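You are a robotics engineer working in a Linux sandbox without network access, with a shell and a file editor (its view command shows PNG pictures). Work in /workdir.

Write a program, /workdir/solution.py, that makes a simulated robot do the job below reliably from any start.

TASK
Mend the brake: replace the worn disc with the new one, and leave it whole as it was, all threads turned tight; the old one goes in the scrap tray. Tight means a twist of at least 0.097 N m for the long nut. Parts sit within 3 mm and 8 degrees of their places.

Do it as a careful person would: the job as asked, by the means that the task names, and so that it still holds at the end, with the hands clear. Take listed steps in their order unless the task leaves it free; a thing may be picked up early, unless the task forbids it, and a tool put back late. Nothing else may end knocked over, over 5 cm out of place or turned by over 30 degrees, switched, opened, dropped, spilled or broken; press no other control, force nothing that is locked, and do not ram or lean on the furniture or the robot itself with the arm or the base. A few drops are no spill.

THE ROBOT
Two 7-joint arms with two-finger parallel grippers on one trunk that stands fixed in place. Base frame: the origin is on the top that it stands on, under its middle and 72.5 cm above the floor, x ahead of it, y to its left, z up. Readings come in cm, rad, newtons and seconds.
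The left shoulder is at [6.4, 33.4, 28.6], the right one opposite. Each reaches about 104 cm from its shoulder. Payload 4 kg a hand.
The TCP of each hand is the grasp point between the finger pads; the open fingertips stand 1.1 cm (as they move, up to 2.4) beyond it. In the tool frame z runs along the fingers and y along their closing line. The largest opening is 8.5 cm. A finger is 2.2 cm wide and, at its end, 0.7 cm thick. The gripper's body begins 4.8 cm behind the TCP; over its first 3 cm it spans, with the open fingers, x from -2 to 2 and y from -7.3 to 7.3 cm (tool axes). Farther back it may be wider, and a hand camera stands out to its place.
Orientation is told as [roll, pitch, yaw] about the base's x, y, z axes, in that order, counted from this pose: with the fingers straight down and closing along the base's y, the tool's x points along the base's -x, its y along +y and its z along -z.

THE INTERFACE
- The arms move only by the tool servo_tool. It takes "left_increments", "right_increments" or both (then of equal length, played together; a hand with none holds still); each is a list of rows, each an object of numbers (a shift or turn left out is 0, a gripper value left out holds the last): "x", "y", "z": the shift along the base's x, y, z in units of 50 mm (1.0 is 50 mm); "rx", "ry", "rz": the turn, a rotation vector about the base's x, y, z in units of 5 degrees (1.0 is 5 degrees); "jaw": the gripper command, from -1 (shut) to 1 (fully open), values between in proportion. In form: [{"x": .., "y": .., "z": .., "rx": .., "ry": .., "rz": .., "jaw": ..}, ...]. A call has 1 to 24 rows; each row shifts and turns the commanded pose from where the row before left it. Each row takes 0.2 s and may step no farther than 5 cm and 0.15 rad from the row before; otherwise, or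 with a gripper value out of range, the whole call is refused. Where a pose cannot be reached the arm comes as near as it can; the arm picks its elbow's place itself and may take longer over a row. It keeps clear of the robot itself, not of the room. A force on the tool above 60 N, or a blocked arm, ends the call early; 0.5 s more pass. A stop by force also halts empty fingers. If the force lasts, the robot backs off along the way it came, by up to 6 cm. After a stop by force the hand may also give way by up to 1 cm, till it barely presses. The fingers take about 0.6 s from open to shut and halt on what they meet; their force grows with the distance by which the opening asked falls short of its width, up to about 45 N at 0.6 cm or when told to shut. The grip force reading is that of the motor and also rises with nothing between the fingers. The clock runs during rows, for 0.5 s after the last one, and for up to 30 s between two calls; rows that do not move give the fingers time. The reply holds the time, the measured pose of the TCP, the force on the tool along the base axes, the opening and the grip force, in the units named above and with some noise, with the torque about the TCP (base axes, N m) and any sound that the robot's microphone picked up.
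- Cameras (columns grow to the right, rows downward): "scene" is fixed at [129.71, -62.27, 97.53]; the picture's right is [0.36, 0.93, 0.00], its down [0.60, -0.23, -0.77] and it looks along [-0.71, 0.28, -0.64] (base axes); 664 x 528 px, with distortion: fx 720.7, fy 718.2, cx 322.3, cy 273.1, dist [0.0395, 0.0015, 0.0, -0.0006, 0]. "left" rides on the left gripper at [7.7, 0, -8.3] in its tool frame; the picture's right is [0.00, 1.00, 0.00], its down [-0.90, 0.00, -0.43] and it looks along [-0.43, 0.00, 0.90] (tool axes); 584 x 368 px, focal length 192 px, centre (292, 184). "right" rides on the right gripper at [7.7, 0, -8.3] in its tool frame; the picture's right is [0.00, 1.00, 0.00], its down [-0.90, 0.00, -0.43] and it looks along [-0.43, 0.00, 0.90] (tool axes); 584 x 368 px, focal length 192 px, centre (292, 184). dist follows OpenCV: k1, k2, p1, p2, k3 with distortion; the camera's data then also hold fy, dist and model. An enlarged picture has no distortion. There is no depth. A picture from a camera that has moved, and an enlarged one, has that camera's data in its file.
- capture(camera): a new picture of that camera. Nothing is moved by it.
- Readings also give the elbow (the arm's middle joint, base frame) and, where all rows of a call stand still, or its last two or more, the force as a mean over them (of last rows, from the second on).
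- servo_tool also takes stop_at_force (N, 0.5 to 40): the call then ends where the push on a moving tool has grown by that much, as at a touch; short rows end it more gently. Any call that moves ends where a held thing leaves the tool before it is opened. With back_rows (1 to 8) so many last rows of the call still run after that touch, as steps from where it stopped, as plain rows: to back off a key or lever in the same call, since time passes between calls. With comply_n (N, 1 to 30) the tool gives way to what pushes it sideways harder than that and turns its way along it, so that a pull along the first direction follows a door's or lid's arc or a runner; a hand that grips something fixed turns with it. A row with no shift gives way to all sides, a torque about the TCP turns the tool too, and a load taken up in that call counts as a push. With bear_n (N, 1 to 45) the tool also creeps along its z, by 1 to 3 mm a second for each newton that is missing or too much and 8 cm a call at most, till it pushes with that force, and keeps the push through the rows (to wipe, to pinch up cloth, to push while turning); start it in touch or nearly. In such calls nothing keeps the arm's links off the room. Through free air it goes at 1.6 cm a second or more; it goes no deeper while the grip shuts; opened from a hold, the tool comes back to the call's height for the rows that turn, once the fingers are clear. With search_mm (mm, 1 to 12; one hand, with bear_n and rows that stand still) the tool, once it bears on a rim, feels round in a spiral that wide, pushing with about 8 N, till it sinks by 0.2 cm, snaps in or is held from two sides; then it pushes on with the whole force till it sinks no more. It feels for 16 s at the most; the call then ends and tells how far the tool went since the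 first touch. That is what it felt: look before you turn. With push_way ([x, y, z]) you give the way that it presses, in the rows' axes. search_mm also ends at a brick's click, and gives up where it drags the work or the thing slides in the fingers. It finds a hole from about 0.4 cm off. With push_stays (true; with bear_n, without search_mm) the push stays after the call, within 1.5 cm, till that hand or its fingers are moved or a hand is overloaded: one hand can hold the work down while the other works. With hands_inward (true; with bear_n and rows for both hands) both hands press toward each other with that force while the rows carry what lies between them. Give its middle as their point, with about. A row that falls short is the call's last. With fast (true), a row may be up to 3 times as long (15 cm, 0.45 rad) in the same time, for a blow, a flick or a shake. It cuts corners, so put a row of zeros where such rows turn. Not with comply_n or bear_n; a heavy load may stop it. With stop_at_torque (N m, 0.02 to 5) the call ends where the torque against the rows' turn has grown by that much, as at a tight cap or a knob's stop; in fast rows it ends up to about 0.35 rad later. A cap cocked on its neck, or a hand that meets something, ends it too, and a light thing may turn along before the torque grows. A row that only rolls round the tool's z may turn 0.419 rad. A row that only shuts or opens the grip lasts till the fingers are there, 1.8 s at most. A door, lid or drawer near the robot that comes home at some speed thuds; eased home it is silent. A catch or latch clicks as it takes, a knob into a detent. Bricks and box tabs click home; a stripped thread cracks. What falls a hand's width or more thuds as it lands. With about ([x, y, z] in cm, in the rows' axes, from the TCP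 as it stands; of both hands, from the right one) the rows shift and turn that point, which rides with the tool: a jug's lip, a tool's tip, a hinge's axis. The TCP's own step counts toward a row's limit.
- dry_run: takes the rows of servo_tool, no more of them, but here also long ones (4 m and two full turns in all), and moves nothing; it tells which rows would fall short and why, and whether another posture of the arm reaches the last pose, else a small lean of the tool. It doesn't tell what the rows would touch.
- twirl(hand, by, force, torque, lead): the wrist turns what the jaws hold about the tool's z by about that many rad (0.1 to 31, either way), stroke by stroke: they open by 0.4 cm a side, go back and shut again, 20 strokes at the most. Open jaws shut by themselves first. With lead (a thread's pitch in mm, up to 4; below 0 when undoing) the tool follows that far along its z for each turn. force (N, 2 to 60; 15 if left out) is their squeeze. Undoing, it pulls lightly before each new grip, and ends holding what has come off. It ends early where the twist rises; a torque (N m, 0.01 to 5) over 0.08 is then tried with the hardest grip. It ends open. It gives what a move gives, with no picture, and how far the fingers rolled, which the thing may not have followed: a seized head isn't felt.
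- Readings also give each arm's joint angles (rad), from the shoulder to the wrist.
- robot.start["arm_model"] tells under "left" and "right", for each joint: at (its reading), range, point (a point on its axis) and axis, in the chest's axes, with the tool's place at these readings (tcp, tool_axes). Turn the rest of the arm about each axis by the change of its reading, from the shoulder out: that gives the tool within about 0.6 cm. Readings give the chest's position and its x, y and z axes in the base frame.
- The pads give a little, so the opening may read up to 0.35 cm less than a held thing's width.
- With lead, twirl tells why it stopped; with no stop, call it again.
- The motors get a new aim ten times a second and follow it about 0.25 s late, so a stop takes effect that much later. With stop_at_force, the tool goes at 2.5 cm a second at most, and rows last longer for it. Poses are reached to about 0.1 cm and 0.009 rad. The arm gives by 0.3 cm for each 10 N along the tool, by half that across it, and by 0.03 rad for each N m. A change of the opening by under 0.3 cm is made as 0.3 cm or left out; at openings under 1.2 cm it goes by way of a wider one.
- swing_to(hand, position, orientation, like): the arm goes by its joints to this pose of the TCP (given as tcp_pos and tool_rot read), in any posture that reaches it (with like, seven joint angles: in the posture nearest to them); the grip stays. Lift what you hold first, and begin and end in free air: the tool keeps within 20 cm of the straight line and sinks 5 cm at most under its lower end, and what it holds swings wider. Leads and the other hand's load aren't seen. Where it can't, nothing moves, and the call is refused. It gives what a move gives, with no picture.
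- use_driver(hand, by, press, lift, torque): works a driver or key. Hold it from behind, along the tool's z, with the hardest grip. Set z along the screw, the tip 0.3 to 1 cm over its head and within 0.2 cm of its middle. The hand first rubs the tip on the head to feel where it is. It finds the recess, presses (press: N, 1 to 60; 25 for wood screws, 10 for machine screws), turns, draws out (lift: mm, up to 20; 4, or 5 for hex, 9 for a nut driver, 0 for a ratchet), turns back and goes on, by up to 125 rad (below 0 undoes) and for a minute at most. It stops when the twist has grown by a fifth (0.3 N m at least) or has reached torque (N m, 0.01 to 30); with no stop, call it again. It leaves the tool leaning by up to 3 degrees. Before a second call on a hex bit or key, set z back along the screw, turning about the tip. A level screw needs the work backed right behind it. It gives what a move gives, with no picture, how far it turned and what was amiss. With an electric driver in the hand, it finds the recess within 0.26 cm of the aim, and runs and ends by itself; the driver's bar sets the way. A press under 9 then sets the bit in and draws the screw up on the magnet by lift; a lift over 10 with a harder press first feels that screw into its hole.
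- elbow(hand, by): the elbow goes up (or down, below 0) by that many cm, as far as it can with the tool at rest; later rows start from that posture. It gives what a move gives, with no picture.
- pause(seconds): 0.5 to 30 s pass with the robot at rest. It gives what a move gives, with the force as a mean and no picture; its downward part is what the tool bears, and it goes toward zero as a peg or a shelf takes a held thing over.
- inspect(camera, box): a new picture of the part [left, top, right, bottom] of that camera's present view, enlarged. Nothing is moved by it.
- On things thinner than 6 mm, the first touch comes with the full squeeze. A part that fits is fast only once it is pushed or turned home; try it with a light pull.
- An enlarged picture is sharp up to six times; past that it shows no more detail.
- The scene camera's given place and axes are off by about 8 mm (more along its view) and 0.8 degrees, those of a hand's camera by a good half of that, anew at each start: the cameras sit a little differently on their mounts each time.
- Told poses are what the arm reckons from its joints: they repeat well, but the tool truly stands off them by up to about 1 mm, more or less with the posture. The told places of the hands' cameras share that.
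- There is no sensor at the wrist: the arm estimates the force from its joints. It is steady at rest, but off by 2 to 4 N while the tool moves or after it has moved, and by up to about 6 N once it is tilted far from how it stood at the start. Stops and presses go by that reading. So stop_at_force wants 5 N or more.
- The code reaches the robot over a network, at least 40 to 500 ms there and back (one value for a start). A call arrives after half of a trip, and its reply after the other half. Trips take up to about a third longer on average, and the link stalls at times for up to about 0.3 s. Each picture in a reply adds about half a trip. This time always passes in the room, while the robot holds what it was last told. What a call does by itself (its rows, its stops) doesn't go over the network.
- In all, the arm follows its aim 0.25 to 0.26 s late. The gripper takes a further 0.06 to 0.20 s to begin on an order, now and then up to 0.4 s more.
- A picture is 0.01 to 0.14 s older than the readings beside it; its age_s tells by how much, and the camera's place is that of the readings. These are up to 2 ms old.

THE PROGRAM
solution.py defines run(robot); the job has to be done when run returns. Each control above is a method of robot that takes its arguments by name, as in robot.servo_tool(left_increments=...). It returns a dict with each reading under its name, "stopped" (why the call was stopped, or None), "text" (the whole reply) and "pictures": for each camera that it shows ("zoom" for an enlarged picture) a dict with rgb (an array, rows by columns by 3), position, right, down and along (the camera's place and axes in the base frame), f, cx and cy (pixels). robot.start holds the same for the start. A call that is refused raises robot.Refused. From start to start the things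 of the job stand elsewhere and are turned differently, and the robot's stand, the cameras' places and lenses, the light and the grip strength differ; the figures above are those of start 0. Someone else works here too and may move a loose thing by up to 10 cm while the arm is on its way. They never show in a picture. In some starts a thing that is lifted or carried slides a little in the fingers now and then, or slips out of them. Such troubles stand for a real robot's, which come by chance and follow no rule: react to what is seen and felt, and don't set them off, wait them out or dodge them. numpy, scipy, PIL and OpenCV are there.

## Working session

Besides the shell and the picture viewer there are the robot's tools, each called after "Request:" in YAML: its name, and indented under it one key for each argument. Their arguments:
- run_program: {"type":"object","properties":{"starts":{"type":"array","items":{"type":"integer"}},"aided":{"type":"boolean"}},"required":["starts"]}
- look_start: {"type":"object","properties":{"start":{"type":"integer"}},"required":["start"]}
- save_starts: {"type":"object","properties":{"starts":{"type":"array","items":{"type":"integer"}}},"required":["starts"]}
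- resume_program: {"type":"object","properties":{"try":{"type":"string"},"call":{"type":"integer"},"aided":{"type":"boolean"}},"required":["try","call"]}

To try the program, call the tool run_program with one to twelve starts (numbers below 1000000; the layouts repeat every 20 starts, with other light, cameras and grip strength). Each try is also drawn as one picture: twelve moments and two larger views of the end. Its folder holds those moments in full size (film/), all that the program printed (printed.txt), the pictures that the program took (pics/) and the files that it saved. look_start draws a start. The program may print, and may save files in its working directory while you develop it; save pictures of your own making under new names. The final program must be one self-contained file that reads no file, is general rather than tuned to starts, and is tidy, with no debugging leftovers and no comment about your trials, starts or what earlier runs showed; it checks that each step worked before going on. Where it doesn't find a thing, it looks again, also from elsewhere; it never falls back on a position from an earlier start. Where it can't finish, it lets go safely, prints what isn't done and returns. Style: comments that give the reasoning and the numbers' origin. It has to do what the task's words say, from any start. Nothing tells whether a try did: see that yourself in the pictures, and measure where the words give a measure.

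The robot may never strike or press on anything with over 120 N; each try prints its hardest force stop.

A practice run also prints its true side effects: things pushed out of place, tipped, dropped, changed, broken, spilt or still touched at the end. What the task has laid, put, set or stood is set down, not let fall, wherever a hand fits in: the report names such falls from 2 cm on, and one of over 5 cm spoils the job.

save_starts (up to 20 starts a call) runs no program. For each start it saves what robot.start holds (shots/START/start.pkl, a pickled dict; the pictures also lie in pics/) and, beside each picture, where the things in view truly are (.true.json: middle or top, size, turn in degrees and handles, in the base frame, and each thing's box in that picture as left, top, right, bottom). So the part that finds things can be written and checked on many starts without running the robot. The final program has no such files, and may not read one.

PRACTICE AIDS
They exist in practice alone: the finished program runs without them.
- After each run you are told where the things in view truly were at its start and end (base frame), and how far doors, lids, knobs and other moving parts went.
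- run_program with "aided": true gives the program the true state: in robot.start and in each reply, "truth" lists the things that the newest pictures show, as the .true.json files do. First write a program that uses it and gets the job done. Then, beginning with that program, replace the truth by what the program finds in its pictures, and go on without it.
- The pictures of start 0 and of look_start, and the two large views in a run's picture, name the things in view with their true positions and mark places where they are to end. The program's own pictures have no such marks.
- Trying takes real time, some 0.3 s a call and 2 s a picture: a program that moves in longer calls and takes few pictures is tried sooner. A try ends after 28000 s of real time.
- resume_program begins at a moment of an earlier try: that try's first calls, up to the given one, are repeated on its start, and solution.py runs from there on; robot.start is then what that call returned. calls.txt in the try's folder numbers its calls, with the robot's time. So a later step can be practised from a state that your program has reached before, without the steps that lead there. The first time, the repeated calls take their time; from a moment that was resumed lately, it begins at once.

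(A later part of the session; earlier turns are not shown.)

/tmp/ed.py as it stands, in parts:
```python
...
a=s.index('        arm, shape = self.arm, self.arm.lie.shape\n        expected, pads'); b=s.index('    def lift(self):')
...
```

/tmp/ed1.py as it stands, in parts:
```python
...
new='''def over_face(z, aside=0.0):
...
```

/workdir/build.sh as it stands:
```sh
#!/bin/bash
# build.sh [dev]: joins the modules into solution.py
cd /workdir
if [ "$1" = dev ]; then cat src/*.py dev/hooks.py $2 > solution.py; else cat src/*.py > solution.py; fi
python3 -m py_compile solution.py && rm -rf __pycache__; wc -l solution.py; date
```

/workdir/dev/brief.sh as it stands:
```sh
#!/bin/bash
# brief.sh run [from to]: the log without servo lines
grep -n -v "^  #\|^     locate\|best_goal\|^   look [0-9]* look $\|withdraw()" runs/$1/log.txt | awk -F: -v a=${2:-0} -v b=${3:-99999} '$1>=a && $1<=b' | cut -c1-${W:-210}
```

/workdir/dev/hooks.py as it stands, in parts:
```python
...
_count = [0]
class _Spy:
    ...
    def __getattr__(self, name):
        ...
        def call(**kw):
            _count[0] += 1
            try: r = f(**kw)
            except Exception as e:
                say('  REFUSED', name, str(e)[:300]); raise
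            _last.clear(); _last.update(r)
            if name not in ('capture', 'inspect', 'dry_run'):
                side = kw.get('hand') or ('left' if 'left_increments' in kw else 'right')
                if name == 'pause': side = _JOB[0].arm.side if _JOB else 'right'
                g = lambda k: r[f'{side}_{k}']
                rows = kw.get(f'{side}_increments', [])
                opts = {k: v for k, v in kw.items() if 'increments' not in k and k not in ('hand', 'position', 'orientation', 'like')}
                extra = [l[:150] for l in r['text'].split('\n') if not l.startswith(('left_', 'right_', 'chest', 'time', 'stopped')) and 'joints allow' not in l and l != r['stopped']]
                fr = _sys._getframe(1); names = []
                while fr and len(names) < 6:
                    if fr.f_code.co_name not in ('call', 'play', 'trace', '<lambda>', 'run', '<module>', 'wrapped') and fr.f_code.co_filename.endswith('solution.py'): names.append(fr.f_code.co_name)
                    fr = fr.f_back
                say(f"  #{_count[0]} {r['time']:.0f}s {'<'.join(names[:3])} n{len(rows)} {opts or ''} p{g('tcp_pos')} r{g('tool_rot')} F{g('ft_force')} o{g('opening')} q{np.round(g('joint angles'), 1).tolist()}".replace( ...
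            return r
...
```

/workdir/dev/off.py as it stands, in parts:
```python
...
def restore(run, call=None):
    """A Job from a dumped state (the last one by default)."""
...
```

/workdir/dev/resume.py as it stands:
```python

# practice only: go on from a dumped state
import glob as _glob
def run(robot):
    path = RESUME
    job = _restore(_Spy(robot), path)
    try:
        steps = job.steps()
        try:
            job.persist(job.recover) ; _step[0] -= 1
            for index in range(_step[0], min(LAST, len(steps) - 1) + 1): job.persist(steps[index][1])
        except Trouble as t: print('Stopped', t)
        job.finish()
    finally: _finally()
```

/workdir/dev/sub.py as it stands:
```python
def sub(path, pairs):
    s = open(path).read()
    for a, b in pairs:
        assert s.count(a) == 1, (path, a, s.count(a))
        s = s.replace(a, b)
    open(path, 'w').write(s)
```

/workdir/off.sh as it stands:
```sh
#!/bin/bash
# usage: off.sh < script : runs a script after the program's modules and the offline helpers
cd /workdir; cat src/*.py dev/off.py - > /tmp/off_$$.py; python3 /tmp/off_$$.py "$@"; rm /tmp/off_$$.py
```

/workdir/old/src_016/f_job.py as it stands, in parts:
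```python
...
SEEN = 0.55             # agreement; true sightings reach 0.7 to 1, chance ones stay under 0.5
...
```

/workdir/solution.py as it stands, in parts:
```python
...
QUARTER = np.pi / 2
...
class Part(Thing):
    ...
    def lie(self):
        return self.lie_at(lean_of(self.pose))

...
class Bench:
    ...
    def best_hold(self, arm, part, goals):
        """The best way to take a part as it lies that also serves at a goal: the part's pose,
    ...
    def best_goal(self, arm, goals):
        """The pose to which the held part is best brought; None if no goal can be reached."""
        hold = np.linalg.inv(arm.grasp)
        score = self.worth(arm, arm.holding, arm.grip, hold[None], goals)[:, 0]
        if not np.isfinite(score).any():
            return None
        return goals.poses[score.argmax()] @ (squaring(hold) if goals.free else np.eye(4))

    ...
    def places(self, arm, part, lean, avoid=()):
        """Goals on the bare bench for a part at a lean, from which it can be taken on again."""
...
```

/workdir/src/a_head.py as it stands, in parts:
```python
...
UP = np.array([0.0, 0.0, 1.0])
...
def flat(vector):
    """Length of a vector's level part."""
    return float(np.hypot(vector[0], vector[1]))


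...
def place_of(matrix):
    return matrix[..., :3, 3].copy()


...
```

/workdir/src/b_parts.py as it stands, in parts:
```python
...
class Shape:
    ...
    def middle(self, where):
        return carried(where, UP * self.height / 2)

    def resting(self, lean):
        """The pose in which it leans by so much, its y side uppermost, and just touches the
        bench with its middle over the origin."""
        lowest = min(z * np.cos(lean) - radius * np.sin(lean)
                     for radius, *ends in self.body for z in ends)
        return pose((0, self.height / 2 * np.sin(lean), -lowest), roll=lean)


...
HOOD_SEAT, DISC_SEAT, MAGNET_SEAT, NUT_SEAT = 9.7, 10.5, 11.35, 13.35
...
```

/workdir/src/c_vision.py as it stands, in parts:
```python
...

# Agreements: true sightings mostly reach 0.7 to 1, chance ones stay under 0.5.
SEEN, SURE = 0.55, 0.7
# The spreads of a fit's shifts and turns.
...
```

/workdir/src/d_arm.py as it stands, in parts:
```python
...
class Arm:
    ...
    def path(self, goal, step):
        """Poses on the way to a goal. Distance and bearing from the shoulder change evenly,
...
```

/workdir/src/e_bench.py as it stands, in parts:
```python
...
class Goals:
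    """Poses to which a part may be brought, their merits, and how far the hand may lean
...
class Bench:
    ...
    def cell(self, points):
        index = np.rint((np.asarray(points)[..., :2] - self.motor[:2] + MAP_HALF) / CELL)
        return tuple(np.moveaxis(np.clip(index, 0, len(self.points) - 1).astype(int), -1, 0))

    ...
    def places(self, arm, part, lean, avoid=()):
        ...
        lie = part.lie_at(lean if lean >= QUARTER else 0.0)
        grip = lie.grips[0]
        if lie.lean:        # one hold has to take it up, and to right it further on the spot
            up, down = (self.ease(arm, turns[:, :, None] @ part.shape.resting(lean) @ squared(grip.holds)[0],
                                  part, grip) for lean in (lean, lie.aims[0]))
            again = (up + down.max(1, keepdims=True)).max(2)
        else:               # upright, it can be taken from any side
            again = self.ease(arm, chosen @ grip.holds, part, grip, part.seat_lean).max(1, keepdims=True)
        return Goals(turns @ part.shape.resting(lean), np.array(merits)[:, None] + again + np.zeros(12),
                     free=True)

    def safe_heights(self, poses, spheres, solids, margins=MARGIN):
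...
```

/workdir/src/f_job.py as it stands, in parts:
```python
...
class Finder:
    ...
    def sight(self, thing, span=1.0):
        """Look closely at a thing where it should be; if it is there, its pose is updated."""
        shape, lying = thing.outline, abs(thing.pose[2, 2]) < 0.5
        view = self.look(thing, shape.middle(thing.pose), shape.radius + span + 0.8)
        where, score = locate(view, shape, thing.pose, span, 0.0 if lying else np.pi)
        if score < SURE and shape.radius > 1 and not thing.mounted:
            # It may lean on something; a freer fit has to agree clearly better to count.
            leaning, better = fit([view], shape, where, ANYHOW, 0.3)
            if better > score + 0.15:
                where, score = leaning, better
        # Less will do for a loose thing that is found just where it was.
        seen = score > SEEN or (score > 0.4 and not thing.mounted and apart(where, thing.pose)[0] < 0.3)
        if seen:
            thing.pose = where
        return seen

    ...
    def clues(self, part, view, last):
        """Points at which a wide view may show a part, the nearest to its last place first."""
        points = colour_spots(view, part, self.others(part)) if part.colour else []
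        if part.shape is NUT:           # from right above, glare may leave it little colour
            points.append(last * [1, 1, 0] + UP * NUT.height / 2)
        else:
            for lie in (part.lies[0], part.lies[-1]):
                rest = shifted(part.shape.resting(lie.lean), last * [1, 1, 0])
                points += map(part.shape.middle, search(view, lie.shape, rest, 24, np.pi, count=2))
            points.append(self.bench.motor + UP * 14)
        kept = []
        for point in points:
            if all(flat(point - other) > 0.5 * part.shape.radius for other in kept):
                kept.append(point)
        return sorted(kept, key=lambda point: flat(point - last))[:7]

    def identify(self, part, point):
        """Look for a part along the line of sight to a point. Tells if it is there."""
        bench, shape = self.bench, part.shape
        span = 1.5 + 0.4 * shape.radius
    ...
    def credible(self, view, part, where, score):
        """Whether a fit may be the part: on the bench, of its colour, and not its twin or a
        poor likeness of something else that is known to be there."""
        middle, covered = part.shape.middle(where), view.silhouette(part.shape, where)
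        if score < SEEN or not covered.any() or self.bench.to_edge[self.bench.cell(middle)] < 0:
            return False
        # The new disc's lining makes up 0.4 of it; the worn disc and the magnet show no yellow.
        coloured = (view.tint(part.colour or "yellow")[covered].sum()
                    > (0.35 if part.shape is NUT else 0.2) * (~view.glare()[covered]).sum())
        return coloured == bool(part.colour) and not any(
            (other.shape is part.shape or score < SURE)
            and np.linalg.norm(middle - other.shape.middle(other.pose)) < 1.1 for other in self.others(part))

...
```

```bash
cd /workdir && cp -r src old/src_039 && PYTHONDONTWRITEBYTECODE=1 PYTHONPATH=dev python3 - <<'E'
from sub import sub
sub('src/f_job.py', [
("""        if score < SURE and shape.radius > 1 and not thing.mounted:
            # It may lean""", """        if score < SURE and thing in (self.hood, self.magnet, self.worn, self.new) and not thing.mounted:
            # It may lean"""),
("""        kept = []
        for point in points:
            if all(flat(point - other) > 0.5 * part.shape.radius for other in kept):
                kept.append(point)
        return sorted(kept, key=lambda point: flat(point - last))[:7]
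""", """        kept = []
        for point in points:
            if all(flat(point - other) > 0.5 * part.shape.radius for other in kept):
                kept.append(point)
        kept = sorted(kept, key=lambda point: flat(point - last))[:7]
        if not part.colour and self.tray.pose is not None:      # its walls mislead the search
            kept.append(place_of(self.tray.pose) + UP * part.shape.height / 2)
        return kept
"""),
("""        if score < SEEN or not covered.any() or self.bench.to_edge[self.bench.cell(middle)] < 0:
            return False
""", """        in_motor = flat(middle - self.bench.motor) < 6 and middle[2] < DISC_SEAT
        if score < SEEN or not covered.any() or in_motor or self.bench.to_edge[self.bench.cell(middle)] < 0:
            return False
"""),
])
sub('src/e_bench.py', [
("""        return Goals(turns @ part.shape.resting(lean), np.array(merits)[:, None] + again + np.zeros(12),
                     free=True)
""", """        # A place from which it takes one more move to go on is still better than none.
        merits = np.array(merits)[:, None] + np.maximum(again, -30) + np.zeros(12)
        return Goals(turns @ part.shape.resting(lean), merits, free=True)
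"""),
])
sub('dev/hooks.py', [
("""            _count[0] += 1
""", """            _count[0] += 1
            if _time.process_time() > 700 or _count[0] > 750: raise SystemError('dev cap')
"""),
])
E
cat dev/off.py; grep -n "STATE" runs/039_start323/log.txt | tail -3; grep -n "STATE" runs/039_start328/log.txt | head
```

```text
# offline helpers (exec'd after the modules)
import pickle, glob, json, time, sys
from PIL import Image, ImageDraw
np.set_printoptions(precision=3, suppress=True, linewidth=200)
def load(run, mount=True):
    L = pickle.load(open(glob.glob(f'runs/{run}*')[0] + '/log.pkl', 'rb'))
    for e in L:
        p = e['picture']; p['rgb'] = cv2.imdecode(np.frombuffer(p['rgb'], np.uint8), 1)
        e['view'] = View(p, e['mount'] if mount else None, e['hand'], e['opening'])
    return L
def draw(view, items, text='', k=1):
    im = Image.fromarray(view.rgb).resize((view.rgb.shape[1]*k, view.rgb.shape[0]*k)); d = ImageDraw.Draw(im)
    for shape, where in items:
        px, n, ok = view.outline(shape, where)
        for (u, v), o in zip((px+0.5)*k-0.5, ok):
            d.ellipse([u-1, v-1, u+1, v+1], fill=(255, 0, 255) if o else (0, 120, 255))
    d.text((3, 3), text, fill=(255, 255, 0)); return im
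def sheet(ims, cols, out='pics/a.png', sc=1):
    ims = [i if isinstance(i, Image.Image) else Image.fromarray(i) for i in ims]
    if sc != 1: ims = [i.resize((int(i.width*sc), int(i.height*sc)), Image.LANCZOS) for i in ims]
    w = max(i.width for i in ims); h = max(i.height for i in ims)
    W = Image.new('RGB', (w*cols, h*((len(ims)+cols-1)//cols)))
    for k, i in enumerate(ims): W.paste(i, ((k % cols)*w, (k//cols)*h))
    W.save(out)
def truth(e, name):
    for t in e['truth'] or []:
        if t['name'] == name and 'centre' in t: return t
def stage1(s):
    L = load(f'01[34]_start{s}/'[:-1] + '/'[:0]) if False else None
    d = [g for g in glob.glob('runs/01[34]_start*') if g.endswith(f'_start{s}')][0]
    L = pickle.load(open(d + '/log.pkl', 'rb')); m = L[-1]['mount']
    for e in L:
        p = e['picture']; p['rgb'] = cv2.imdecode(np.frombuffer(p['rgb'], np.uint8), 1)
        e['view'] = View(p, m, e['hand'], e['opening'])
    T = {}
    for c in ('scene', 'left', 'right'):
        for t in json.load(open(f'shots/{s}/pics/000_{c}.true.json'))['things']: T.setdefault(t['name'], t)
    h = T['brake hood']
    return L, pose([*h['centre'][:2], 0], np.radians(h['yaw'])), T
def true_pose(t, z=0):
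    return pose([*t.get('centre', t.get('top'))[:2], z], np.radians(t['yaw']))
class FakeRobot:
    def __init__(self, s): self.start = pickle.load(open(f'shots/{s}/start.pkl', 'rb'))
def scene(s):
    """A Job as it stands after the survey, rebuilt from the first stage's logs."""
    L, hood, T = stage1(s)
    job = Job(FakeRobot(s)); place = place_of(hood)
    job.arm = arm = sorted(job.arms, key=lambda arm: abs(flat(place - arm.shoulder) - 42))[0]
    over = [e['view'] for e in L if e['point'] is None][:2]
    job.hood.mount(pose(place + UP * HOOD_SEAT))
    job.new.pose = true_pose(T['new disc']); job.tray.pose = true_pose(T['scrap tray'])
    job.bench = Bench(hood, over, job.things, [a.shoulder for a in job.arms])
    return job, over, T
def map_image(job, over, extra=(), k=1):
    b = job.bench
    img = np.zeros(b.points.shape, np.float32); n = np.zeros(b.points.shape[:2] + (1,), np.float32)
    for v in over:
        px = v.project(b.points); ok = (v.framed(px) & ~v.behind_fingers(b.points))[..., None]
        img += v.sample(v.rgb, px) * ok; n += ok
    img = img / np.maximum(n, 1)
    img[b.to_unknown <= 0] = img[b.to_unknown <= 0] * 0.6 + [100, 0, 0]
    img[b.to_edge <= 0] = img[b.to_edge <= 0] * 0.6 + [0, 0, 100]
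    reach = np.linalg.norm((b.points - job.arm.shoulder)[..., :2], axis=2)
    for r in (30, 68): img[abs(reach - r) < 0.15] = (0, 255, 255)
    img[abs(b.distance(b.points - UP * 50, b.solids() + b.stand)) < 0.15] = (255, 255, 0)
    for p, r in extra: img[abs(np.linalg.norm((b.points - p)[..., :2], axis=2) - r) < 0.2] = (255, 0, 255)
    return img.clip(0, 255).astype(np.uint8)[::-1, ::-1][40:-40, 40:-40]
def restore(run, call=None):
    """A Job from a dumped state (the last one by default)."""
    d = glob.glob(f'runs/{run}')[0]
    files = sorted(glob.glob(d + '/state_*.pkl'), key=lambda f: int(f.split('_')[-1][:-4]))
    s = pickle.load(open(f'{d}/state_{call}.pkl' if call else files[-1], 'rb'))
    r = FakeRobot(int(d.split('start')[-1]) % 20); r.start.update(s['start'])
    job = Job(r); arm = job.arm = job.arms[s['side'] == 'right']; job.spare = job.arms[s['side'] != 'right']
    arm.mount, arm.grasp, arm.aim = s['mount'], s['grasp'], s['aim']
    named = {t.name: t for t in job.things}
    for n, v in s['things'].items(): vars(named[n]).update(v)
    b = job.bench = Bench.__new__(Bench); vars(b).update(s['bench']); b.things = job.things
    b.stand = [(p, x, y, 6.5 if r == 8 else r, t) for p, x, y, r, t in b.stand]
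    b.to_unknown, b.to_edge = depth(b.to_unknown > 0), depth(b.to_edge > 0)
    xs, ys = np.meshgrid(*[np.arange(-MAP_HALF, MAP_HALF, CELL)] * 2, indexing="ij")
    b.points = b.motor + np.dstack([xs, ys, 0 * xs])
    return job
def deg(p, a): return pose(p, *np.radians(a))
357:STATE recover 195
447:STATE step 239
525:STATE finish 278
168:STATE recover 100
334:STATE step 196
382:STATE recover 223
600:STATE recover 351
813:STATE recover 474
989:STATE recover 565
1241:STATE recover 716
1486:STATE recover 858
1716:STATE recover 994
1983:STATE recover 1151
```

```bash
cd /workdir && cat dev/mkresume.sh; grep -n "STATE\|STEP\|CHAOS" runs/039_start321/log.txt | head -30; grep -n "STATE\|STEP\|CHAOS" runs/039_start323/log.txt | tail -12; cat runs/039_start323/printed.txt
```

```text
#!/bin/bash
# mkresume.sh RUN CALL LAST_STEP [more extras]: a dev build that goes on from a dumped state
cd /workdir
python3 - "$1" "$2" "$3" <<'P'
import sys, base64, zlib
run, call, last = sys.argv[1:]
data = base64.b64encode(zlib.compress(open(f'runs/{run}/state_{call}.pkl','rb').read(), 9)).decode()
open('dev/resume_extra.py','w').write(f"\nimport base64 as _b, zlib as _z\nRESUME='resume.pkl'; LAST={last}\nopen(RESUME,'wb').write(_z.decompress(_b.b64decode('{data}')))\n" + open('dev/resume.py').read() + ''.join(open(f).read() for f in []))
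P
cat $4 /dev/null >> dev/resume_extra.py
./build.sh dev dev/resume_extra.py; rm -f resume.pkl
1:STEP 0 find the motor
24:STEP 1 take off the hood
37:CHAOS hood [62.34,-20.85,18.87]@[-5.9,0.2,-0.0]
42:STATE recover 22
94:STEP 2 take off the long nut 1
130:STEP 3 take off the long nut 2
160:STEP 4 take off the long nut 3
190:STEP 5 take off the magnet
204:CHAOS magnet [46.09,-10.79,17.77]@[15.1,0.1,-0.0]
209:STATE recover 114
241:STEP 6 put the worn disc in the scrap tray
242:STATE step 128
258:CHAOS worn disc [60.26,-16.81,17.75]@[-3.7,-0.0,0.0]
261:STATE recover 138
345:STATE recover 179
397:STATE recover 209
444:STATE recover 237
491:STATE recover 265
538:STATE recover 293
585:STATE recover 321
632:STATE recover 349
679:STATE recover 377
728:STATE recover 407
776:STATE recover 436
824:STATE finish 465
193:STATE recover 114
224:STEP 7 fit the new disc
225:STATE step 127
253:STEP 8 fit the magnet
267:CHAOS magnet [32.67,-10.41,13.95]@[7.5,0.0,0.1]
270:STATE recover 152
354:CHAOS magnet [30.44,-14.4,13.9]@[-6.1,0.0,0.2]
357:STATE recover 195
446:STEP 9 fit the long nut 1
447:STATE step 239
477:STEP 10 fit the long nut 2
525:STATE finish 278
Trying again: the worn disc slipped out of the fingers.
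Trying again: the magnet slipped out of the fingers.
Trying again: the magnet slipped out of the fingers.
Stopped: there is no free place on the bench for the long nut 2. Not done: fit the long nut 2; fit the long nut 3; fit the hood
```

```bash
cd /workdir && dev/mkresume.sh 039_start323 239 12
```

```text
2312 solution.py
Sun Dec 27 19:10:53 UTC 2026
```

Request:
resume_program:
  try: "039_start323"
  call: 239
  aided: true

```text
start 323: the program ran to its end; ended at 1767 s after 143 calls; force stops 0; side effects: none; picture: runs/040_start323/film.png
truly, at the start (base frame, cm): new disc middle [25.8, -24.3, 1.1], turned -57.0 degrees; brake hood middle [45.0, -18.0, 14.0], turned 0.0 degrees; scrap tray top [63.5, -13.6, 0.4], turned 4.0 degrees; leaflet middle [27.9, 12.9, 13.3], turned 0.0 degrees; scrap tray middle [63.5, -13.6, 1.8], turned 4.0 degrees
truly, at the end (base frame, cm): new disc middle [45.0, -18.0, 11.6], turned -59.0 degrees; brake hood middle [45.0, -18.0, 14.0], turned 0.0 degrees; worn disc middle [60.2, -14.1, 1.5], turned -9.0 degrees; scrap tray top [63.5, -13.6, 0.4], turned 4.0 degrees; scrap tray middle [63.5, -13.6, 1.8], turned 4.0 degrees; leaflet middle [27.9, 12.9, 13.3], turned 0.0 degrees
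Trying again: the hand can't get there: out of reach.
Trying again: the long nut 2 is not where it was.
```

```bash
cd /workdir && python3 dev/verdict.py 040; W=220 dev/brief.sh 040_start323 | sed -n '/STEP 10/,/STEP 11/p'; dev/mkresume.sh 039_start328 100 7
```

```text
040_start323 disc 15.7/10 BAD | magnet 0.0/0 | hood 26.4/-15 BAD | nuts 0.0 0.0 8.6 | worn 3.3 z1.5 | tight 3+0 search 0 rock 0 changed 0 
      the hand can't get there: out of reach. the long nut 2 is not where it was.
66:STEP 10 fit the long nut 2
67: take_off(long nut 2) -> None 
68: best_hold(long nut 2) -> None 
69: pick(long nut 2) -> False 
70: best_hold(long nut 2) -> ([24.84,-13.14,0.63]@[123.9,0.0,90.0],.,[0.0,2.08,2.37]@[90.0,60.0,-0.0]) 
77: pick(long nut 2) -> True 
79:   look 9 check_grasp [('nut', (25.6, -12.6, 2.2), -54.0, 90)]
80: check_grasp long nut 2 0.93/0.93 fit [0.99,0.07,-3.01]@[-90.4,0.2,59.9] was [1.02,-0.0,-2.97]@[-90.1,0.2,60.0] 
84: TROUBLE in set_down the hand can't get there: out of reach
85: TROUBLE in park the hand can't get there: out of reach
86: TROUBLE in shift the hand can't get there: out of reach
87: TROUBLE in put_on the hand can't get there: out of reach
88:STATE recover 283
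90:   look 10 check_grasp [('nut', (23.9, -7.3, 7.2), 45.0, 140)]
91: check_grasp long nut 2 0.87/0.89 fit [1.01,0.03,-2.9]@[-90.2,0.5,60.6] was [1.02,0.0,-2.97]@[-90.1,0.2,60.0] 
94:   look 11 check_grasp [('nut', (18.9, -5.9, 5.2), 149.0, 180)]
95: check_grasp long nut 2 0.86/0.86 fit [1.19,-0.06,-3.04]@[-90.2,0.2,60.3] was [1.02,0.0,-2.97]@[-90.1,0.2,60.0] 
101: set_down() -> True 
104: park() -> True 
108: recover() -> None 
109: take_off(long nut 2) -> None 
110: best_hold(long nut 2) -> ([18.92,-5.9,0.0]@[-90.2,0.0,0.0],.,[0.0,0.0,3.25]@[-60.0,0.0,0.0]) 
119: best_hold(long nut 2) -> ([18.87,-5.88,0.0]@[-90.9,0.0,0.0],.,[0.0,0.0,3.25]@[-60.0,0.0,0.0]) 
123: TROUBLE in pick the long nut 2 is not where it was
124: TROUBLE in put_on the long nut 2 is not where it was
125:STATE recover 304
129:   look 15 look [('nut', (13.6, 0.3, 1.0), 152.0, 180), ('disc', (60.2, -14.1, 1.5), -9.0, 0)]
131: identify(long nut 2) -> False [18.9 -5.9  1. ] None mounted False
134: identify(long nut 2) -> True [13.7  0.2  1. ] [13.61,0.22,0.0]@[-88.3,0.0,0.0] mounted False
135: hunt(long nut 2) -> None [13.61,0.22,0.0]@[-88.3,0.0,0.0]
136: recover() -> None 
137: take_off(long nut 2) -> None 
138: best_hold(long nut 2) -> None 
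139: pick(long nut 2) -> False 
140: best_hold(long nut 2) -> ([13.61,0.22,0.0]@[-88.3,0.0,0.0],.,[0.25,0.43,3.03]@[-120.0,-30.0,0.0]) 
148: pick(long nut 2) -> True 
150:   look 19 check_grasp [('nut', (13.6, 0.3, 2.5), 152.0, 180)]
151: check_grasp long nut 2 0.69/0.88 fit [-0.87,-0.02,-3.4]@[113.9,-15.3,33.9] was [-1.1,0.0,-2.9]@[116.6,-14.4,26.6] 
154:   look 20 check_grasp [('nut', (21.7, -5.9, 5.3), 179.0, 180)]
155: check_grasp long nut 2 0.75/0.85 fit [-0.84,0.0,-3.4]@[113.9,-15.1,34.1] was [-1.1,0.0,-2.9]@[116.6,-14.4,26.6] 
161: set_down() -> True 
162:   look 21 look [('nut', (21.8, -5.9, 1.0), 179.0, 180)]
164: park() -> True 
165: shift(long nut 2) -> None 
166: best_hold(long nut 2) -> ([21.95,-5.92,0.0]@[-62.0,0.0,0.0],.,[0.0,0.0,3.25]@[-120.0,0.0,0.0]) 
173: pick(long nut 2) -> True 
175:   look 23 check_grasp [('nut', (21.8, -5.9, 2.5), -179.0, 180)]
176: check_grasp long nut 2 0.75/0.84 fit [-0.08,0.04,-3.08]@[119.3,2.5,-1.8] was [-0.03,0.0,-3.24]@[119.8,0.2,-0.0] 
179:   look 24 check_grasp [('nut', (40.7, -20.5, 18.7), -180.0, 179)]
180: check_grasp long nut 2 0.70/0.87 fit [-0.09,0.07,-3.05]@[119.7,2.2,-2.0] was [-0.03,0.0,-3.24]@[119.8,0.2,-0.0] 
190:   look 25 look [('nut', (40.7, -20.5, 14.3), 156.0, 180)]
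192: put_on(long nut 2) -> None 
193:STEP 11 fit the long nut 3
2312 solution.py
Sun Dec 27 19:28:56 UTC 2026
```

Request:
resume_program:
  try: "039_start328"
  call: 100
  aided: true

```text
start 328: the program crashed; ended at 1420 s after 50 calls; force stops 0; side effects: none; picture: runs/041_start328/film.png
truly, at the start (base frame, cm): new disc middle [22.0, -29.5, 1.1], turned 73.0 degrees; brake hood middle [45.0, -18.0, 14.0], turned 0.0 degrees; scrap tray top [72.0, -16.4, 0.4], turned 12.0 degrees; leaflet middle [41.6, 4.8, 13.3], turned -3.0 degrees; scrap tray middle [72.0, -16.4, 1.8], turned 12.0 degrees
truly, at the end (base frame, cm): new disc middle [22.0, -29.5, 1.1], turned 73.0 degrees; brake magnet middle [77.8, -16.6, 2.4], turned 19.0 degrees; long nut middle [60.9, -26.0, 1.0], turned -120.0 degrees; long nut middle [57.0, -27.0, 1.0], turned 151.0 degrees; long nut middle [60.0, -15.0, 1.0], turned -179.0 degrees; brake hood middle [29.1, -15.1, 4.3], turned 18.0 degrees; worn disc middle [45.0, -18.0, 11.6], turned 0.0 degrees; scrap tray top [77.0, -16.7, 0.4], turned 26.0 degrees; leaflet middle [41.6, 4.8, 13.3], turned -3.0 degrees
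Traceback (most recent call last):
  File "solution.py", line 2308, in run
    job.persist(job.recover) ; _step[0] -= 1
    ~~~~~~~~~~~^^^^^^^^^^^^^
  File "solution.py", line 2249, in _logged_persist
    r = _persist(self, step, **k); _step[0] += 1; return r
  File "solution.py", line 1898, in persist
    return step()
  File "solution.py", line 2239, in _recover
    _dump(self, 'recover'); return _rec(self)
                                   ~~~~^^^^^^
  File "solution.py", line 2173, in wrapped
    try: r = f(self, *a, **k)
             ~^^^^^^^^^^^^^^^
  File "solution.py", line 1910, in recover
    self.find_lost()
    ~~~~~~~~~~~~~~^^
  File "solution.py", line 1918, in find_lost
    self.hunt(part)
    ~~~~~~~~~^^^^^^
  File "solution.py", line 2173, in wrapped
    try: r = f(self, *a, **k)
             ~^^^^^^^^^^^^^^^
  File "solution.py", line 1621, in hunt
    if self.identify(thing, point):
       ~~~~~~~~~~~~~^^^^^^^^^^^^^^
  File "solution.py", line 2173, in wrapped
    try: r = f(self, *a, **k)
             ~^^^^^^^^^^^^^^^
  File "solution.py", line 1650, in identify
    view = self.look(part, point, shape.radius + span + 1)
  File "solution.py", line 1476, in look
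    view = arm.look(point, half)
  File "solution.py", line 2125, in _logged_look
    v = _look(self, point, half)
  File "solution.py", line 1013, in look
    picture = self.robot.inspect(camera=self.side, box=box)["pictures"]["zoom"]
              ~~~~~~~~~~~~~~~~~~^^^^^^^^^^^^^^^^^^^^^^^^^^^
  File "solution.py", line 2142, in call
    if _time.process_time() > 700 or _count[0] > 750: raise SystemError('dev cap')
                                                      ^^^^^^^^^^^^^^^^^^^^^^^^^^^^
SystemError: dev cap
```

```bash
cd /workdir && PYTHONDONTWRITEBYTECODE=1 PYTHONPATH=dev python3 - <<'E'
from sub import sub
sub('src/f_job.py', [
("""        kept = sorted(kept, key=lambda point: flat(point - last))[:7]
        if not part.colour and self.tray.pose is not None:      # its walls mislead the search
            kept.append(place_of(self.tray.pose) + UP * part.shape.height / 2)
        return kept
""", """        return sorted(kept, key=lambda point: flat(point - last))[:7]
"""),
])
E
dev/mkresume.sh 039_start321 138 6
```

```text
2309 solution.py
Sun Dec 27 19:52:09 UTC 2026
```

Request:
resume_program:
  try: "039_start321"
  call: 138
  aided: true

```text
start 321: the program ran to its end; ended at 1431 s after 73 calls; force stops 0; side effects: bk magnet was dropped, not set down; bk hood was dropped, not set down; bk worn was dropped, not set down; picture: runs/042_start321/film.png
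truly, at the start (base frame, cm): new disc middle [31.2, -17.4, 1.1], turned 9.0 degrees; brake hood middle [55.0, -18.0, 14.0], turned 0.0 degrees; scrap tray top [85.7, -13.1, 0.4], turned -14.0 degrees; leaflet middle [48.1, 11.7, 13.3], turned -14.0 degrees
truly, at the end (base frame, cm): new disc middle [31.2, -17.4, 1.1], turned 9.0 degrees; brake magnet middle [26.4, -4.7, 2.0], turned 36.0 degrees; long nut middle [68.8, -10.1, 1.0], turned -149.0 degrees; long nut middle [27.7, 0.5, 0.7], turned -80.0 degrees; long nut middle [35.9, -5.6, 1.0], turned -112.0 degrees; brake hood middle [84.3, -28.1, 4.3], turned 140.0 degrees; worn disc middle [87.3, -12.9, 1.5], turned -159.0 degrees; scrap tray top [89.5, -13.2, 0.4], turned -8.0 degrees; leaflet middle [48.1, 11.7, 13.3], turned -14.0 degrees
Trying again: the tray is out of reach with this hold.
```

```bash
cd /workdir; W=200 dev/brief.sh 042_start321 | tail -75
```

```text
2:STEP 6 put the worn disc in the scrap tray
3:STATE step 139
4:STATE recover 139
8:   look 0 look [('new', (31.2, -17.4, 1.1), 9.0, 0), ('magnet', (26.4, -4.7, 2.0), 36.0, 0), ('nut', (68.8, -10.1, 1.0), -149.0, 0), ('hood', (84.3, -28.1, 4.3), 140.0, 180), ('disc', (74.2, -15.0, 
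10: identify(worn disc) -> False [ 54.8 -18.1  14. ] None mounted False
12: identify(worn disc) -> False [ 51.3 -19.    1. ] None mounted False
23: take_bearings(worn disc) -> None [74.16,-14.94,0.04]@[-25.4,0.3,-0.6]
24: identify(worn disc) -> True [ 74.5 -15.2   1. ] [74.16,-14.94,0.04]@[-25.4,0.3,-0.6] mounted False
25: hunt(worn disc) -> None [74.16,-14.94,0.04]@[-25.4,0.3,-0.6]
29: identify(hood) -> False [ 80.7 -28.4   4.3] None mounted False
31: identify(hood) -> False [ 71.6 -14.6   4.3] None mounted False
33: identify(hood) -> False [ 61.1 -22.8   4.3] None mounted False
36: identify(hood) -> False [ 61.8 -19.1   4.3] None mounted False
38: identify(hood) -> False [ 54.5 -18.7   4.3] None mounted False
41: identify(hood) -> False [52.7 -9.2  4.3] None mounted False
43: identify(hood) -> False [58.3  5.3  4.3] None mounted False
45:   look 13 look [('nut', (35.9, -5.6, 1.0), -112.0, 0)]
53: take_bearings(hood) -> None [84.35,-28.13,8.57]@[0.0,-0.7,179.8]
54: identify(hood) -> True [ 85.9 -28.5   4.3] [84.35,-28.13,8.57]@[0.0,-0.7,179.8] mounted False
55: hunt(hood) -> None [84.35,-28.13,8.57]@[0.0,-0.7,179.8]
60: identify(long nut 1) -> True [ 68.8 -10.1   1. ] [68.77,-10.08,0.0]@[31.0,0.0,0.0] mounted False
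61: hunt(long nut 1) -> None [68.77,-10.08,0.0]@[31.0,0.0,0.0]
62: recover() -> None 
63:STEP 6 put the worn disc in the scrap tray
64:STATE step 166
65: best_hold(worn disc) -> ([74.16,-14.94,0.04]@[-25.4,0.3,-0.6],.,[-0.28,-0.08,3.53]@[-165.0,20.0,0.0]) 
72: pick(worn disc) -> True 
74:   look 19 check_grasp [('disc', (74.2, -14.9, 2.6), -145.0, 0)]
75: check_grasp worn disc 0.97/0.97 fit [0.96,-0.1,-3.48]@[164.0,19.4,-5.1] was [0.94,0.0,-3.46]@[163.9,19.4,-5.2] 
78:   look 20 check_grasp [('disc', (83.3, -12.8, 9.5), -134.0, 1)]
79: check_grasp worn disc 0.97/0.97 fit [0.99,-0.04,-3.51]@[163.9,19.4,-5.1] was [0.94,0.0,-3.46]@[163.9,19.4,-5.2] 
80:   look 21 look [('disc', (83.3, -12.8, 9.4), -134.0, 1)]
84:   look 22 check_grasp [('disc', (85.2, -12.6, 9.4), -128.0, 1)]
85: check_grasp worn disc 0.97/0.97 fit [0.99,-0.05,-3.49]@[164.0,19.5,-5.2] was [0.94,0.0,-3.46]@[163.9,19.4,-5.2] 
89: TROUBLE in scrap the tray is out of reach with this hold
90:STATE recover 179
92:   look 24 check_grasp [('disc', (85.2, -12.6, 10.9), -128.0, 1)]
93: check_grasp worn disc 0.99/0.99 fit [1.02,-0.06,-3.52]@[163.9,19.5,-5.2] was [0.94,0.0,-3.46]@[163.9,19.4,-5.2] 
96:   look 25 check_grasp [('disc', (73.8, -17.2, 5.4), -135.0, 1)]
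97: check_grasp worn disc 0.97/0.97 fit [0.94,-0.06,-3.42]@[163.9,19.5,-5.2] was [0.94,0.0,-3.46]@[163.9,19.4,-5.2] 
103: set_down() -> True 
104:   look 26 look [('disc', (73.8, -17.2, 1.1), -135.0, 0)]
106: park() -> True 
109: recover() -> None 
110: best_hold(worn disc) -> ([73.85,-17.12,0.0]@[-14.8,0.0,0.0],.,[-0.42,-0.24,3.54]@[-150.0,25.0,0.0]) 
118: pick(worn disc) -> True 
120:   look 28 check_grasp [('disc', (73.8, -17.1, 2.5), -135.0, 0)]
121: check_grasp worn disc 0.99/0.99 fit [1.07,-0.05,-3.43]@[147.5,21.4,-13.3] was [1.06,-0.0,-3.42]@[147.5,21.4,-13.4] 
124:   look 29 check_grasp [('disc', (87.2, -12.9, 9.4), -158.0, 0), ('sleeve', (100.4, 29.0, 2.9), -116.0, 0)]
125: check_grasp worn disc 0.83/0.89 fit [1.08,-0.09,-3.22]@[146.8,24.1,-15.2] was [1.06,0.0,-3.42]@[147.5,21.4,-13.4] 
130:   look 31 check_grasp [('disc', (87.3, -12.9, 7.0), -158.0, 0)]
131: check_grasp worn disc 0.97/0.97 fit [1.11,-0.05,-3.42]@[147.5,21.5,-13.4] was [1.06,0.0,-3.42]@[147.5,21.4,-13.4] 
137: set_down() -> True 
138:   look 32 look [('disc', (87.3, -12.9, 1.5), -159.0, 0)]
140: scrap() -> None 
141:STATE finish 210
144:cpu 167.750619934
```

```bash
cd /workdir && PYTHONDONTWRITEBYTECODE=1 PYTHONPATH=dev python3 - <<'E'
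from sub import sub
sub('src/c_vision.py', [
("""# Agreements: true sightings mostly reach 0.7 to 1, chance ones stay under 0.5.
""", """# Agreements: glare and shade hide up to a third of true edges; clutter matches under half.
"""),
])
sub('src/f_job.py', [
("""        \"\"\"Whether a fit may be the part: on the bench, of its colour, and not its twin or a
        poor likeness of something else that is known to be there.\"\"\"
""", """        \"\"\"Whether a fit may be the part: over the bench, outside the motor, of its colour, and
        not its twin or a poor likeness of something else that is known to be there.\"\"\"
"""),
])
E
./build.sh; grep -n -i "#.*\(trial\|earlier\|seed\|showed\|debug\|TODO\)" solution.py; python3 -m pyflakes solution.py 2>&1 | head; awk 'length > 112' solution.py | wc -l
./off.sh <<'E'
job = restore('039_start323', 278)
arm=job.arm; nut=job.nuts[1]
import warnings
b=job.bench
old=b.sites
b.sites=lambda arm,spots,part,radius: np.full(len(spots), -np.inf)
for lean in (0.0, QUARTER):
    g=b.places(arm, nut, lean); print(g.poses.shape, g.merits.shape)
    arm.holding=nut; arm.lie=nut.lies[1]; arm.grip=arm.lie.grips[2]
    print(b.best_goal(arm,g), b.best_hold(arm,nut,g))
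E
```

```text
2099 solution.py
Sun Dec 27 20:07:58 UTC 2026
2025:        self.take_off(part)             # an earlier attempt may have left it on badly
python3.13: No module named pyflakes
3
(0, 4, 4) (0,)
None None
(0, 4, 4) (0,)
None None
```

Request:
run_program:
  starts: [3009,3010,3012,3013,3014,3016,3018,3019,3000,3003,3005,3017]

```text
start 3009: the program ran to its end; ended at 1480 s after 234 calls; force stops 0; side effects: none; picture: runs/043_start3009/film.png
truly, at the start (base frame, cm): new disc middle [24.0, -14.0, 1.1], turned -177.0 degrees; brake hood middle [55.0, -18.0, 14.0], turned 0.0 degrees; scrap tray top [83.0, -20.4, 0.4], turned 38.0 degrees; leaflet middle [38.8, 16.0, 13.3], turned 11.0 degrees
truly, at the end (base frame, cm): new disc middle [55.0, -18.0, 11.6], turned 121.0 degrees; brake hood middle [55.0, -18.0, 14.0], turned 1.0 degrees; worn disc middle [82.8, -20.2, 1.5], turned -21.0 degrees; scrap tray top [83.0, -20.4, 0.4], turned 38.0 degrees; leaflet middle [38.8, 16.0, 13.3], turned 11.0 degrees

start 3010: the program ran to its end; ended at 1714 s after 294 calls; force stops 0; side effects: none; picture: runs/043_start3010/film.png
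truly, at the start (base frame, cm): new disc middle [35.1, -12.0, 1.1], turned 48.0 degrees; brake hood middle [55.0, -18.0, 14.0], turned 0.0 degrees; scrap tray top [83.8, -12.1, 0.4], turned 1.0 degrees; leaflet middle [36.4, 9.7, 13.3], turned 5.0 degrees
truly, at the end (base frame, cm): new disc middle [55.0, -18.1, 11.6], turned 1.0 degrees; brake hood middle [55.0, -18.0, 14.0], turned -3.0 degrees; worn disc middle [81.7, -12.2, 1.5], turned -14.0 degrees; scrap tray top [83.8, -12.1, 0.4], turned 1.0 degrees; leaflet middle [36.4, 9.7, 13.3], turned 5.0 degrees
Trying again: the magnet is not where it was.
Trying again: the long nut 1 slipped out of the fingers.
Trying again: the hood slipped out of the fingers.

start 3012: the program ran to its end; ended at 1481 s after 231 calls; force stops 0; side effects: none; picture: runs/043_start3012/film.png
truly, at the start (base frame, cm): new disc middle [24.1, -27.0, 1.1], turned -45.0 degrees; brake hood middle [45.0, -18.0, 14.0], turned 0.0 degrees; scrap tray top [74.5, -12.0, 0.4], turned -7.0 degrees; leaflet middle [33.7, 13.0, 13.3], turned -16.0 degrees
truly, at the end (base frame, cm): new disc middle [45.0, -18.0, 11.6], turned -119.0 degrees; brake hood middle [45.0, -18.0, 14.0], turned 1.0 degrees; worn disc middle [74.5, -11.9, 1.5], turned -7.0 degrees; scrap tray top [74.6, -12.0, 0.4], turned -7.0 degrees; leaflet middle [33.7, 13.0, 13.3], turned -16.0 degrees

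start 3013: the program ran to its end; ended at 1539 s after 239 calls; force stops 0; side effects: none; picture: runs/043_start3013/film.png
truly, at the start (base frame, cm): new disc middle [30.6, -28.1, 1.1], turned -124.0 degrees; brake hood middle [55.0, -18.0, 14.0], turned 0.0 degrees; scrap tray top [79.1, -23.8, 0.4], turned 7.0 degrees; leaflet middle [47.9, 15.8, 13.3], turned -16.0 degrees
truly, at the end (base frame, cm): new disc middle [55.0, -18.0, 11.6], turned -178.0 degrees; brake hood middle [55.0, -18.0, 14.0], turned 0.0 degrees; worn disc middle [76.8, -23.9, 1.5], turned -22.0 degrees; scrap tray top [79.1, -23.8, 0.4], turned 7.0 degrees; leaflet middle [47.9, 15.8, 13.3], turned -16.0 degrees; scrap tray middle [79.1, -23.8, 1.8], turned 7.0 degrees

start 3014: the program ran to its end; ended at 1481 s after 230 calls; force stops 0; side effects: none; picture: runs/043_start3014/film.png
truly, at the start (base frame, cm): new disc middle [20.1, -22.4, 1.1], turned 164.0 degrees; brake hood middle [45.0, -18.0, 14.0], turned 0.0 degrees; scrap tray top [65.4, -25.8, 0.4], turned -18.0 degrees; leaflet middle [29.7, 4.6, 13.3], turned -4.0 degrees
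truly, at the end (base frame, cm): new disc middle [45.0, -18.0, 11.6], turned 122.0 degrees; brake hood middle [45.0, -18.0, 14.0], turned 0.0 degrees; worn disc middle [65.4, -25.8, 1.5], turned -19.0 degrees; scrap tray top [65.4, -25.8, 0.4], turned -18.0 degrees; leaflet middle [29.7, 4.6, 13.3], turned -4.0 degrees; scrap tray middle [65.4, -25.8, 1.8], turned -18.0 degrees

start 3016: the program ran to its end; ended at 1582 s after 234 calls; force stops 0; side effects: none; picture: runs/043_start3016/film.png
truly, at the start (base frame, cm): new disc middle [37.9, -24.7, 1.1], turned 171.0 degrees; brake hood middle [55.0, -18.0, 14.0], turned 0.0 degrees; scrap tray top [77.0, -20.9, 0.4], turned 9.0 degrees; leaflet middle [55.0, 10.0, 13.3], turned 19.0 degrees
truly, at the end (base frame, cm): new disc middle [55.0, -18.0, 11.6], turned -121.0 degrees; brake hood middle [55.0, -18.0, 14.0], turned 0.0 degrees; worn disc middle [77.0, -20.9, 1.5], turned -20.0 degrees; scrap tray top [77.0, -20.9, 0.4], turned 9.0 degrees; leaflet middle [55.0, 10.0, 13.3], turned 19.0 degrees; scrap tray middle [77.0, -20.9, 1.8], turned 9.0 degrees

start 3018: the program ran to its end; ended at 1490 s after 246 calls; force stops 0; side effects: none; picture: runs/043_start3018/film.png
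truly, at the start (base frame, cm): new disc middle [34.7, -20.5, 1.1], turned 36.0 degrees; brake hood middle [55.0, -18.0, 14.0], turned 0.0 degrees; scrap tray top [84.7, -15.7, 0.4], turned 36.0 degrees; leaflet middle [48.2, 7.2, 13.3], turned 8.0 degrees
truly, at the end (base frame, cm): new disc middle [55.0, -18.0, 11.6], turned 63.0 degrees; brake hood middle [55.0, -18.0, 14.0], turned 1.0 degrees; worn disc middle [83.0, -17.1, 1.5], turned -24.0 degrees; scrap tray top [84.7, -15.7, 0.4], turned 36.0 degrees; leaflet middle [48.2, 7.2, 13.3], turned 8.0 degrees
Trying again: the long nut 3 is not where it was.

start 3019: the program ran to its end; ended at 1478 s after 239 calls; force stops 0; side effects: none; picture: runs/043_start3019/film.png
truly, at the start (base frame, cm): new disc middle [22.9, -21.8, 1.1], turned 56.0 degrees; brake hood middle [45.0, -18.0, 14.0], turned 0.0 degrees; scrap tray top [77.0, -11.6, 0.4], turned -5.0 degrees; leaflet middle [35.3, 7.6, 13.3], turned 19.0 degrees; scrap tray middle [77.0, -11.6, 1.8], turned -5.0 degrees
truly, at the end (base frame, cm): brake hood middle [45.0, -18.0, 14.0], turned 0.0 degrees; worn disc middle [77.0, -11.5, 1.5], turned -21.0 degrees; scrap tray top [77.0, -11.6, 0.4], turned -5.0 degrees; leaflet middle [35.3, 7.6, 13.3], turned 19.0 degrees

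start 3000: the program ran to its end; ended at 1518 s after 233 calls; force stops 0; side effects: none; picture: runs/043_start3000/film.png
truly, at the start (base frame, cm): new disc middle [20.6, -31.5, 1.1], turned -94.0 degrees; brake hood middle [35.0, -18.0, 14.0], turned 0.0 degrees; scrap tray top [65.0, -18.7, 0.4], turned -8.0 degrees; leaflet middle [38.6, 8.5, 13.3], turned 10.0 degrees
truly, at the end (base frame, cm): new disc middle [35.0, -18.0, 11.6], turned -118.0 degrees; brake hood middle [35.0, -18.0, 14.0], turned 0.0 degrees; worn disc middle [65.0, -18.7, 1.5], turned -5.0 degrees; scrap tray top [65.0, -18.7, 0.4], turned -8.0 degrees; leaflet middle [38.6, 8.5, 13.3], turned 10.0 degrees

start 3003: the program ran to its end; ended at 1501 s after 245 calls; force stops 0; side effects: none; picture: runs/043_start3003/film.png
truly, at the start (base frame, cm): new disc middle [25.8, -24.3, 1.1], turned -57.0 degrees; brake hood middle [45.0, -18.0, 14.0], turned 0.0 degrees; scrap tray top [63.5, -13.6, 0.4], turned 4.0 degrees; leaflet middle [27.9, 12.9, 13.3], turned 0.0 degrees; scrap tray middle [63.5, -13.6, 1.8], turned 4.0 degrees
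truly, at the end (base frame, cm): brake hood middle [45.0, -18.0, 14.0], turned 1.0 degrees; worn disc middle [63.5, -13.6, 1.5], turned -10.0 degrees; scrap tray top [63.5, -13.6, 0.4], turned 4.0 degrees; scrap tray middle [63.5, -13.6, 1.8], turned 4.0 degrees; leaflet middle [27.9, 12.9, 13.3], turned 0.0 degrees
Trying again: the new disc is not where it was.

start 3005: the program ran to its end; ended at 1493 s after 245 calls; force stops 0; side effects: none; picture: runs/043_start3005/film.png
truly, at the start (base frame, cm): new disc middle [34.4, -28.5, 1.1], turned 52.0 degrees; brake hood middle [55.0, -18.0, 14.0], turned 0.0 degrees; scrap tray top [88.9, -16.1, 0.4], turned 7.0 degrees; leaflet middle [60.1, 17.5, 13.3], turned 12.0 degrees
truly, at the end (base frame, cm): new disc middle [55.0, -18.0, 11.6], turned 60.0 degrees; brake hood middle [55.0, -18.0, 14.0], turned 1.0 degrees; worn disc middle [86.7, -16.3, 1.5], turned -24.0 degrees; scrap tray top [88.9, -16.1, 0.4], turned 7.0 degrees; leaflet middle [60.1, 17.5, 13.3], turned 12.0 degrees
Trying again: the long nut 3 is not where it was.

start 3017: the program ran to its end; ended at 1485 s after 235 calls; force stops 0; side effects: none; picture: runs/043_start3017/film.png
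truly, at the start (base frame, cm): new disc middle [27.0, -11.0, 1.1], turned 166.0 degrees; brake hood middle [18.0, 5.0, 14.0], turned 90.0 degrees; scrap tray top [22.0, 24.3, 0.4], turned 91.0 degrees
truly, at the end (base frame, cm): new disc middle [18.0, 5.0, 11.6], turned -147.0 degrees; brake hood middle [18.0, 5.0, 14.0], turned 90.0 degrees; worn disc middle [22.1, 24.3, 1.5], turned 102.0 degrees; scrap tray top [22.0, 24.3, 0.4], turned 91.0 degrees; scrap tray middle [22.0, 24.3, 1.8], turned 91.0 degrees
Trying again: the long nut 2 slipped out of the fingers.
```

```bash
cd /workdir && cp solution.py old/solution_043.py; ls runs/043_start3010 runs/043_start3010/film; ls runs/043_start3010/pics | tail -12; tail -45 runs/043_start3010/calls.txt | cut -c1-260
```

```text
runs/043_start3010:
calls.txt
film
film.png
pics
printed.txt
solution.py

runs/043_start3010/film:
00_0s.png
01_25s.png
02_57s.png
03_76s.png
04_272s.png
05_377s.png
06_598s.png
07_756s.png
08_906s.png
09_1126s.png
10_1448s.png
11_1714s.png
308_right.json
308_right.png
309_zoom.json
309_zoom.png
311_zoom.json
311_zoom.png
316_zoom.json
316_zoom.png
318_zoom.json
318_zoom.png
328_zoom.json
328_zoom.png
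250 1461.6 s servo_tool
251 1463.4 s servo_tool
252 1463.7 s inspect
253 1467.6 s servo_tool
254 1467.9 s inspect
255 1469.1 s servo_tool
256 1471.5 s servo_tool
257 1472.9 s servo_tool
258 1533.7 s twirl
259 1603.7 s twirl
260 1651.2 s twirl
261 1652.7 s servo_tool
262 1654.7 s servo_tool
263 1655.0 s inspect
264 1658.7 s servo_tool
265 1658.9 s inspect
266 1660.1 s servo_tool
267 1662.5 s servo_tool
268 1664.2 s servo_tool
269 1666.6 s servo_tool
270 1667.8 s servo_tool
271 1670.8 s servo_tool
272 1673.2 s servo_tool
273 1673.4 s capture
274 1674.0 s inspect
275 1679.3 s servo_tool
276 1679.6 s inspect
277 1680.7 s servo_tool
278 1683.1 s servo_tool
279 1685.0 s servo_tool
280 1686.8 s servo_tool
281 1687.0 s inspect
282 1691.7 s servo_tool
283 1692.0 s inspect
284 1693.3 s servo_tool
285 1694.3 s servo_tool
286 1695.3 s servo_tool
287 1700.8 s servo_tool
288 1702.4 s servo_tool
289 1705.5 s servo_tool
290 1707.3 s servo_tool
291 1709.3 s servo_tool
292 1710.5 s servo_tool
293 1710.7 s inspect
294 1713.5 s servo_tool
```

```bash
cd /workdir && cat > dev/endpics.py <<'E'
import sys, glob, os
from PIL import Image, ImageDraw
run = sys.argv[1]; part = sys.argv[2:]
rows = []
for d in sorted(glob.glob(f'runs/{run}_start*')):
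    s = d.split('start')[-1]
    if part and s not in part: continue
    calls = [l.split() for l in open(d + '/calls.txt') if l[0].isdigit()]
    kinds = [c[-1] for c in calls]
    pics = sorted([p for p in glob.glob(d + '/pics/*.png') if not os.path.basename(p).startswith('000')], key=lambda p: int(os.path.basename(p).split('_')[0]))
    idx = [i for i, k in enumerate(kinds) if k in ('inspect', 'capture')]
    assert len(idx) == len(pics), (d, len(idx), len(pics))
    at = dict(zip(idx, pics))
    ends = [i for i, k in enumerate(kinds) if k == 'twirl' and kinds[i + 1] != 'twirl']
    chosen = [at[min(j for j in idx if j > e)] for e in ends[-3:]] + [pics[-1]]
    rows.append((s, chosen))
w, h = 380, 240
W = Image.new('RGB', (w * 4, h * len(rows)))
for r, (s, ch) in enumerate(rows):
    for c, p in enumerate(ch):
        im = Image.open(p).convert('RGB').resize((w, h), Image.LANCZOS); ImageDraw.Draw(im).text((3, 3), s + ' ' + os.path.basename(p), fill=(255, 255, 0)); W.paste(im, (c * w, r * h))
W.save('pics/a.png')
E
python3 dev/endpics.py 043 3000 3003 3005 3009 3010 3012
```

```text
(no output)
```

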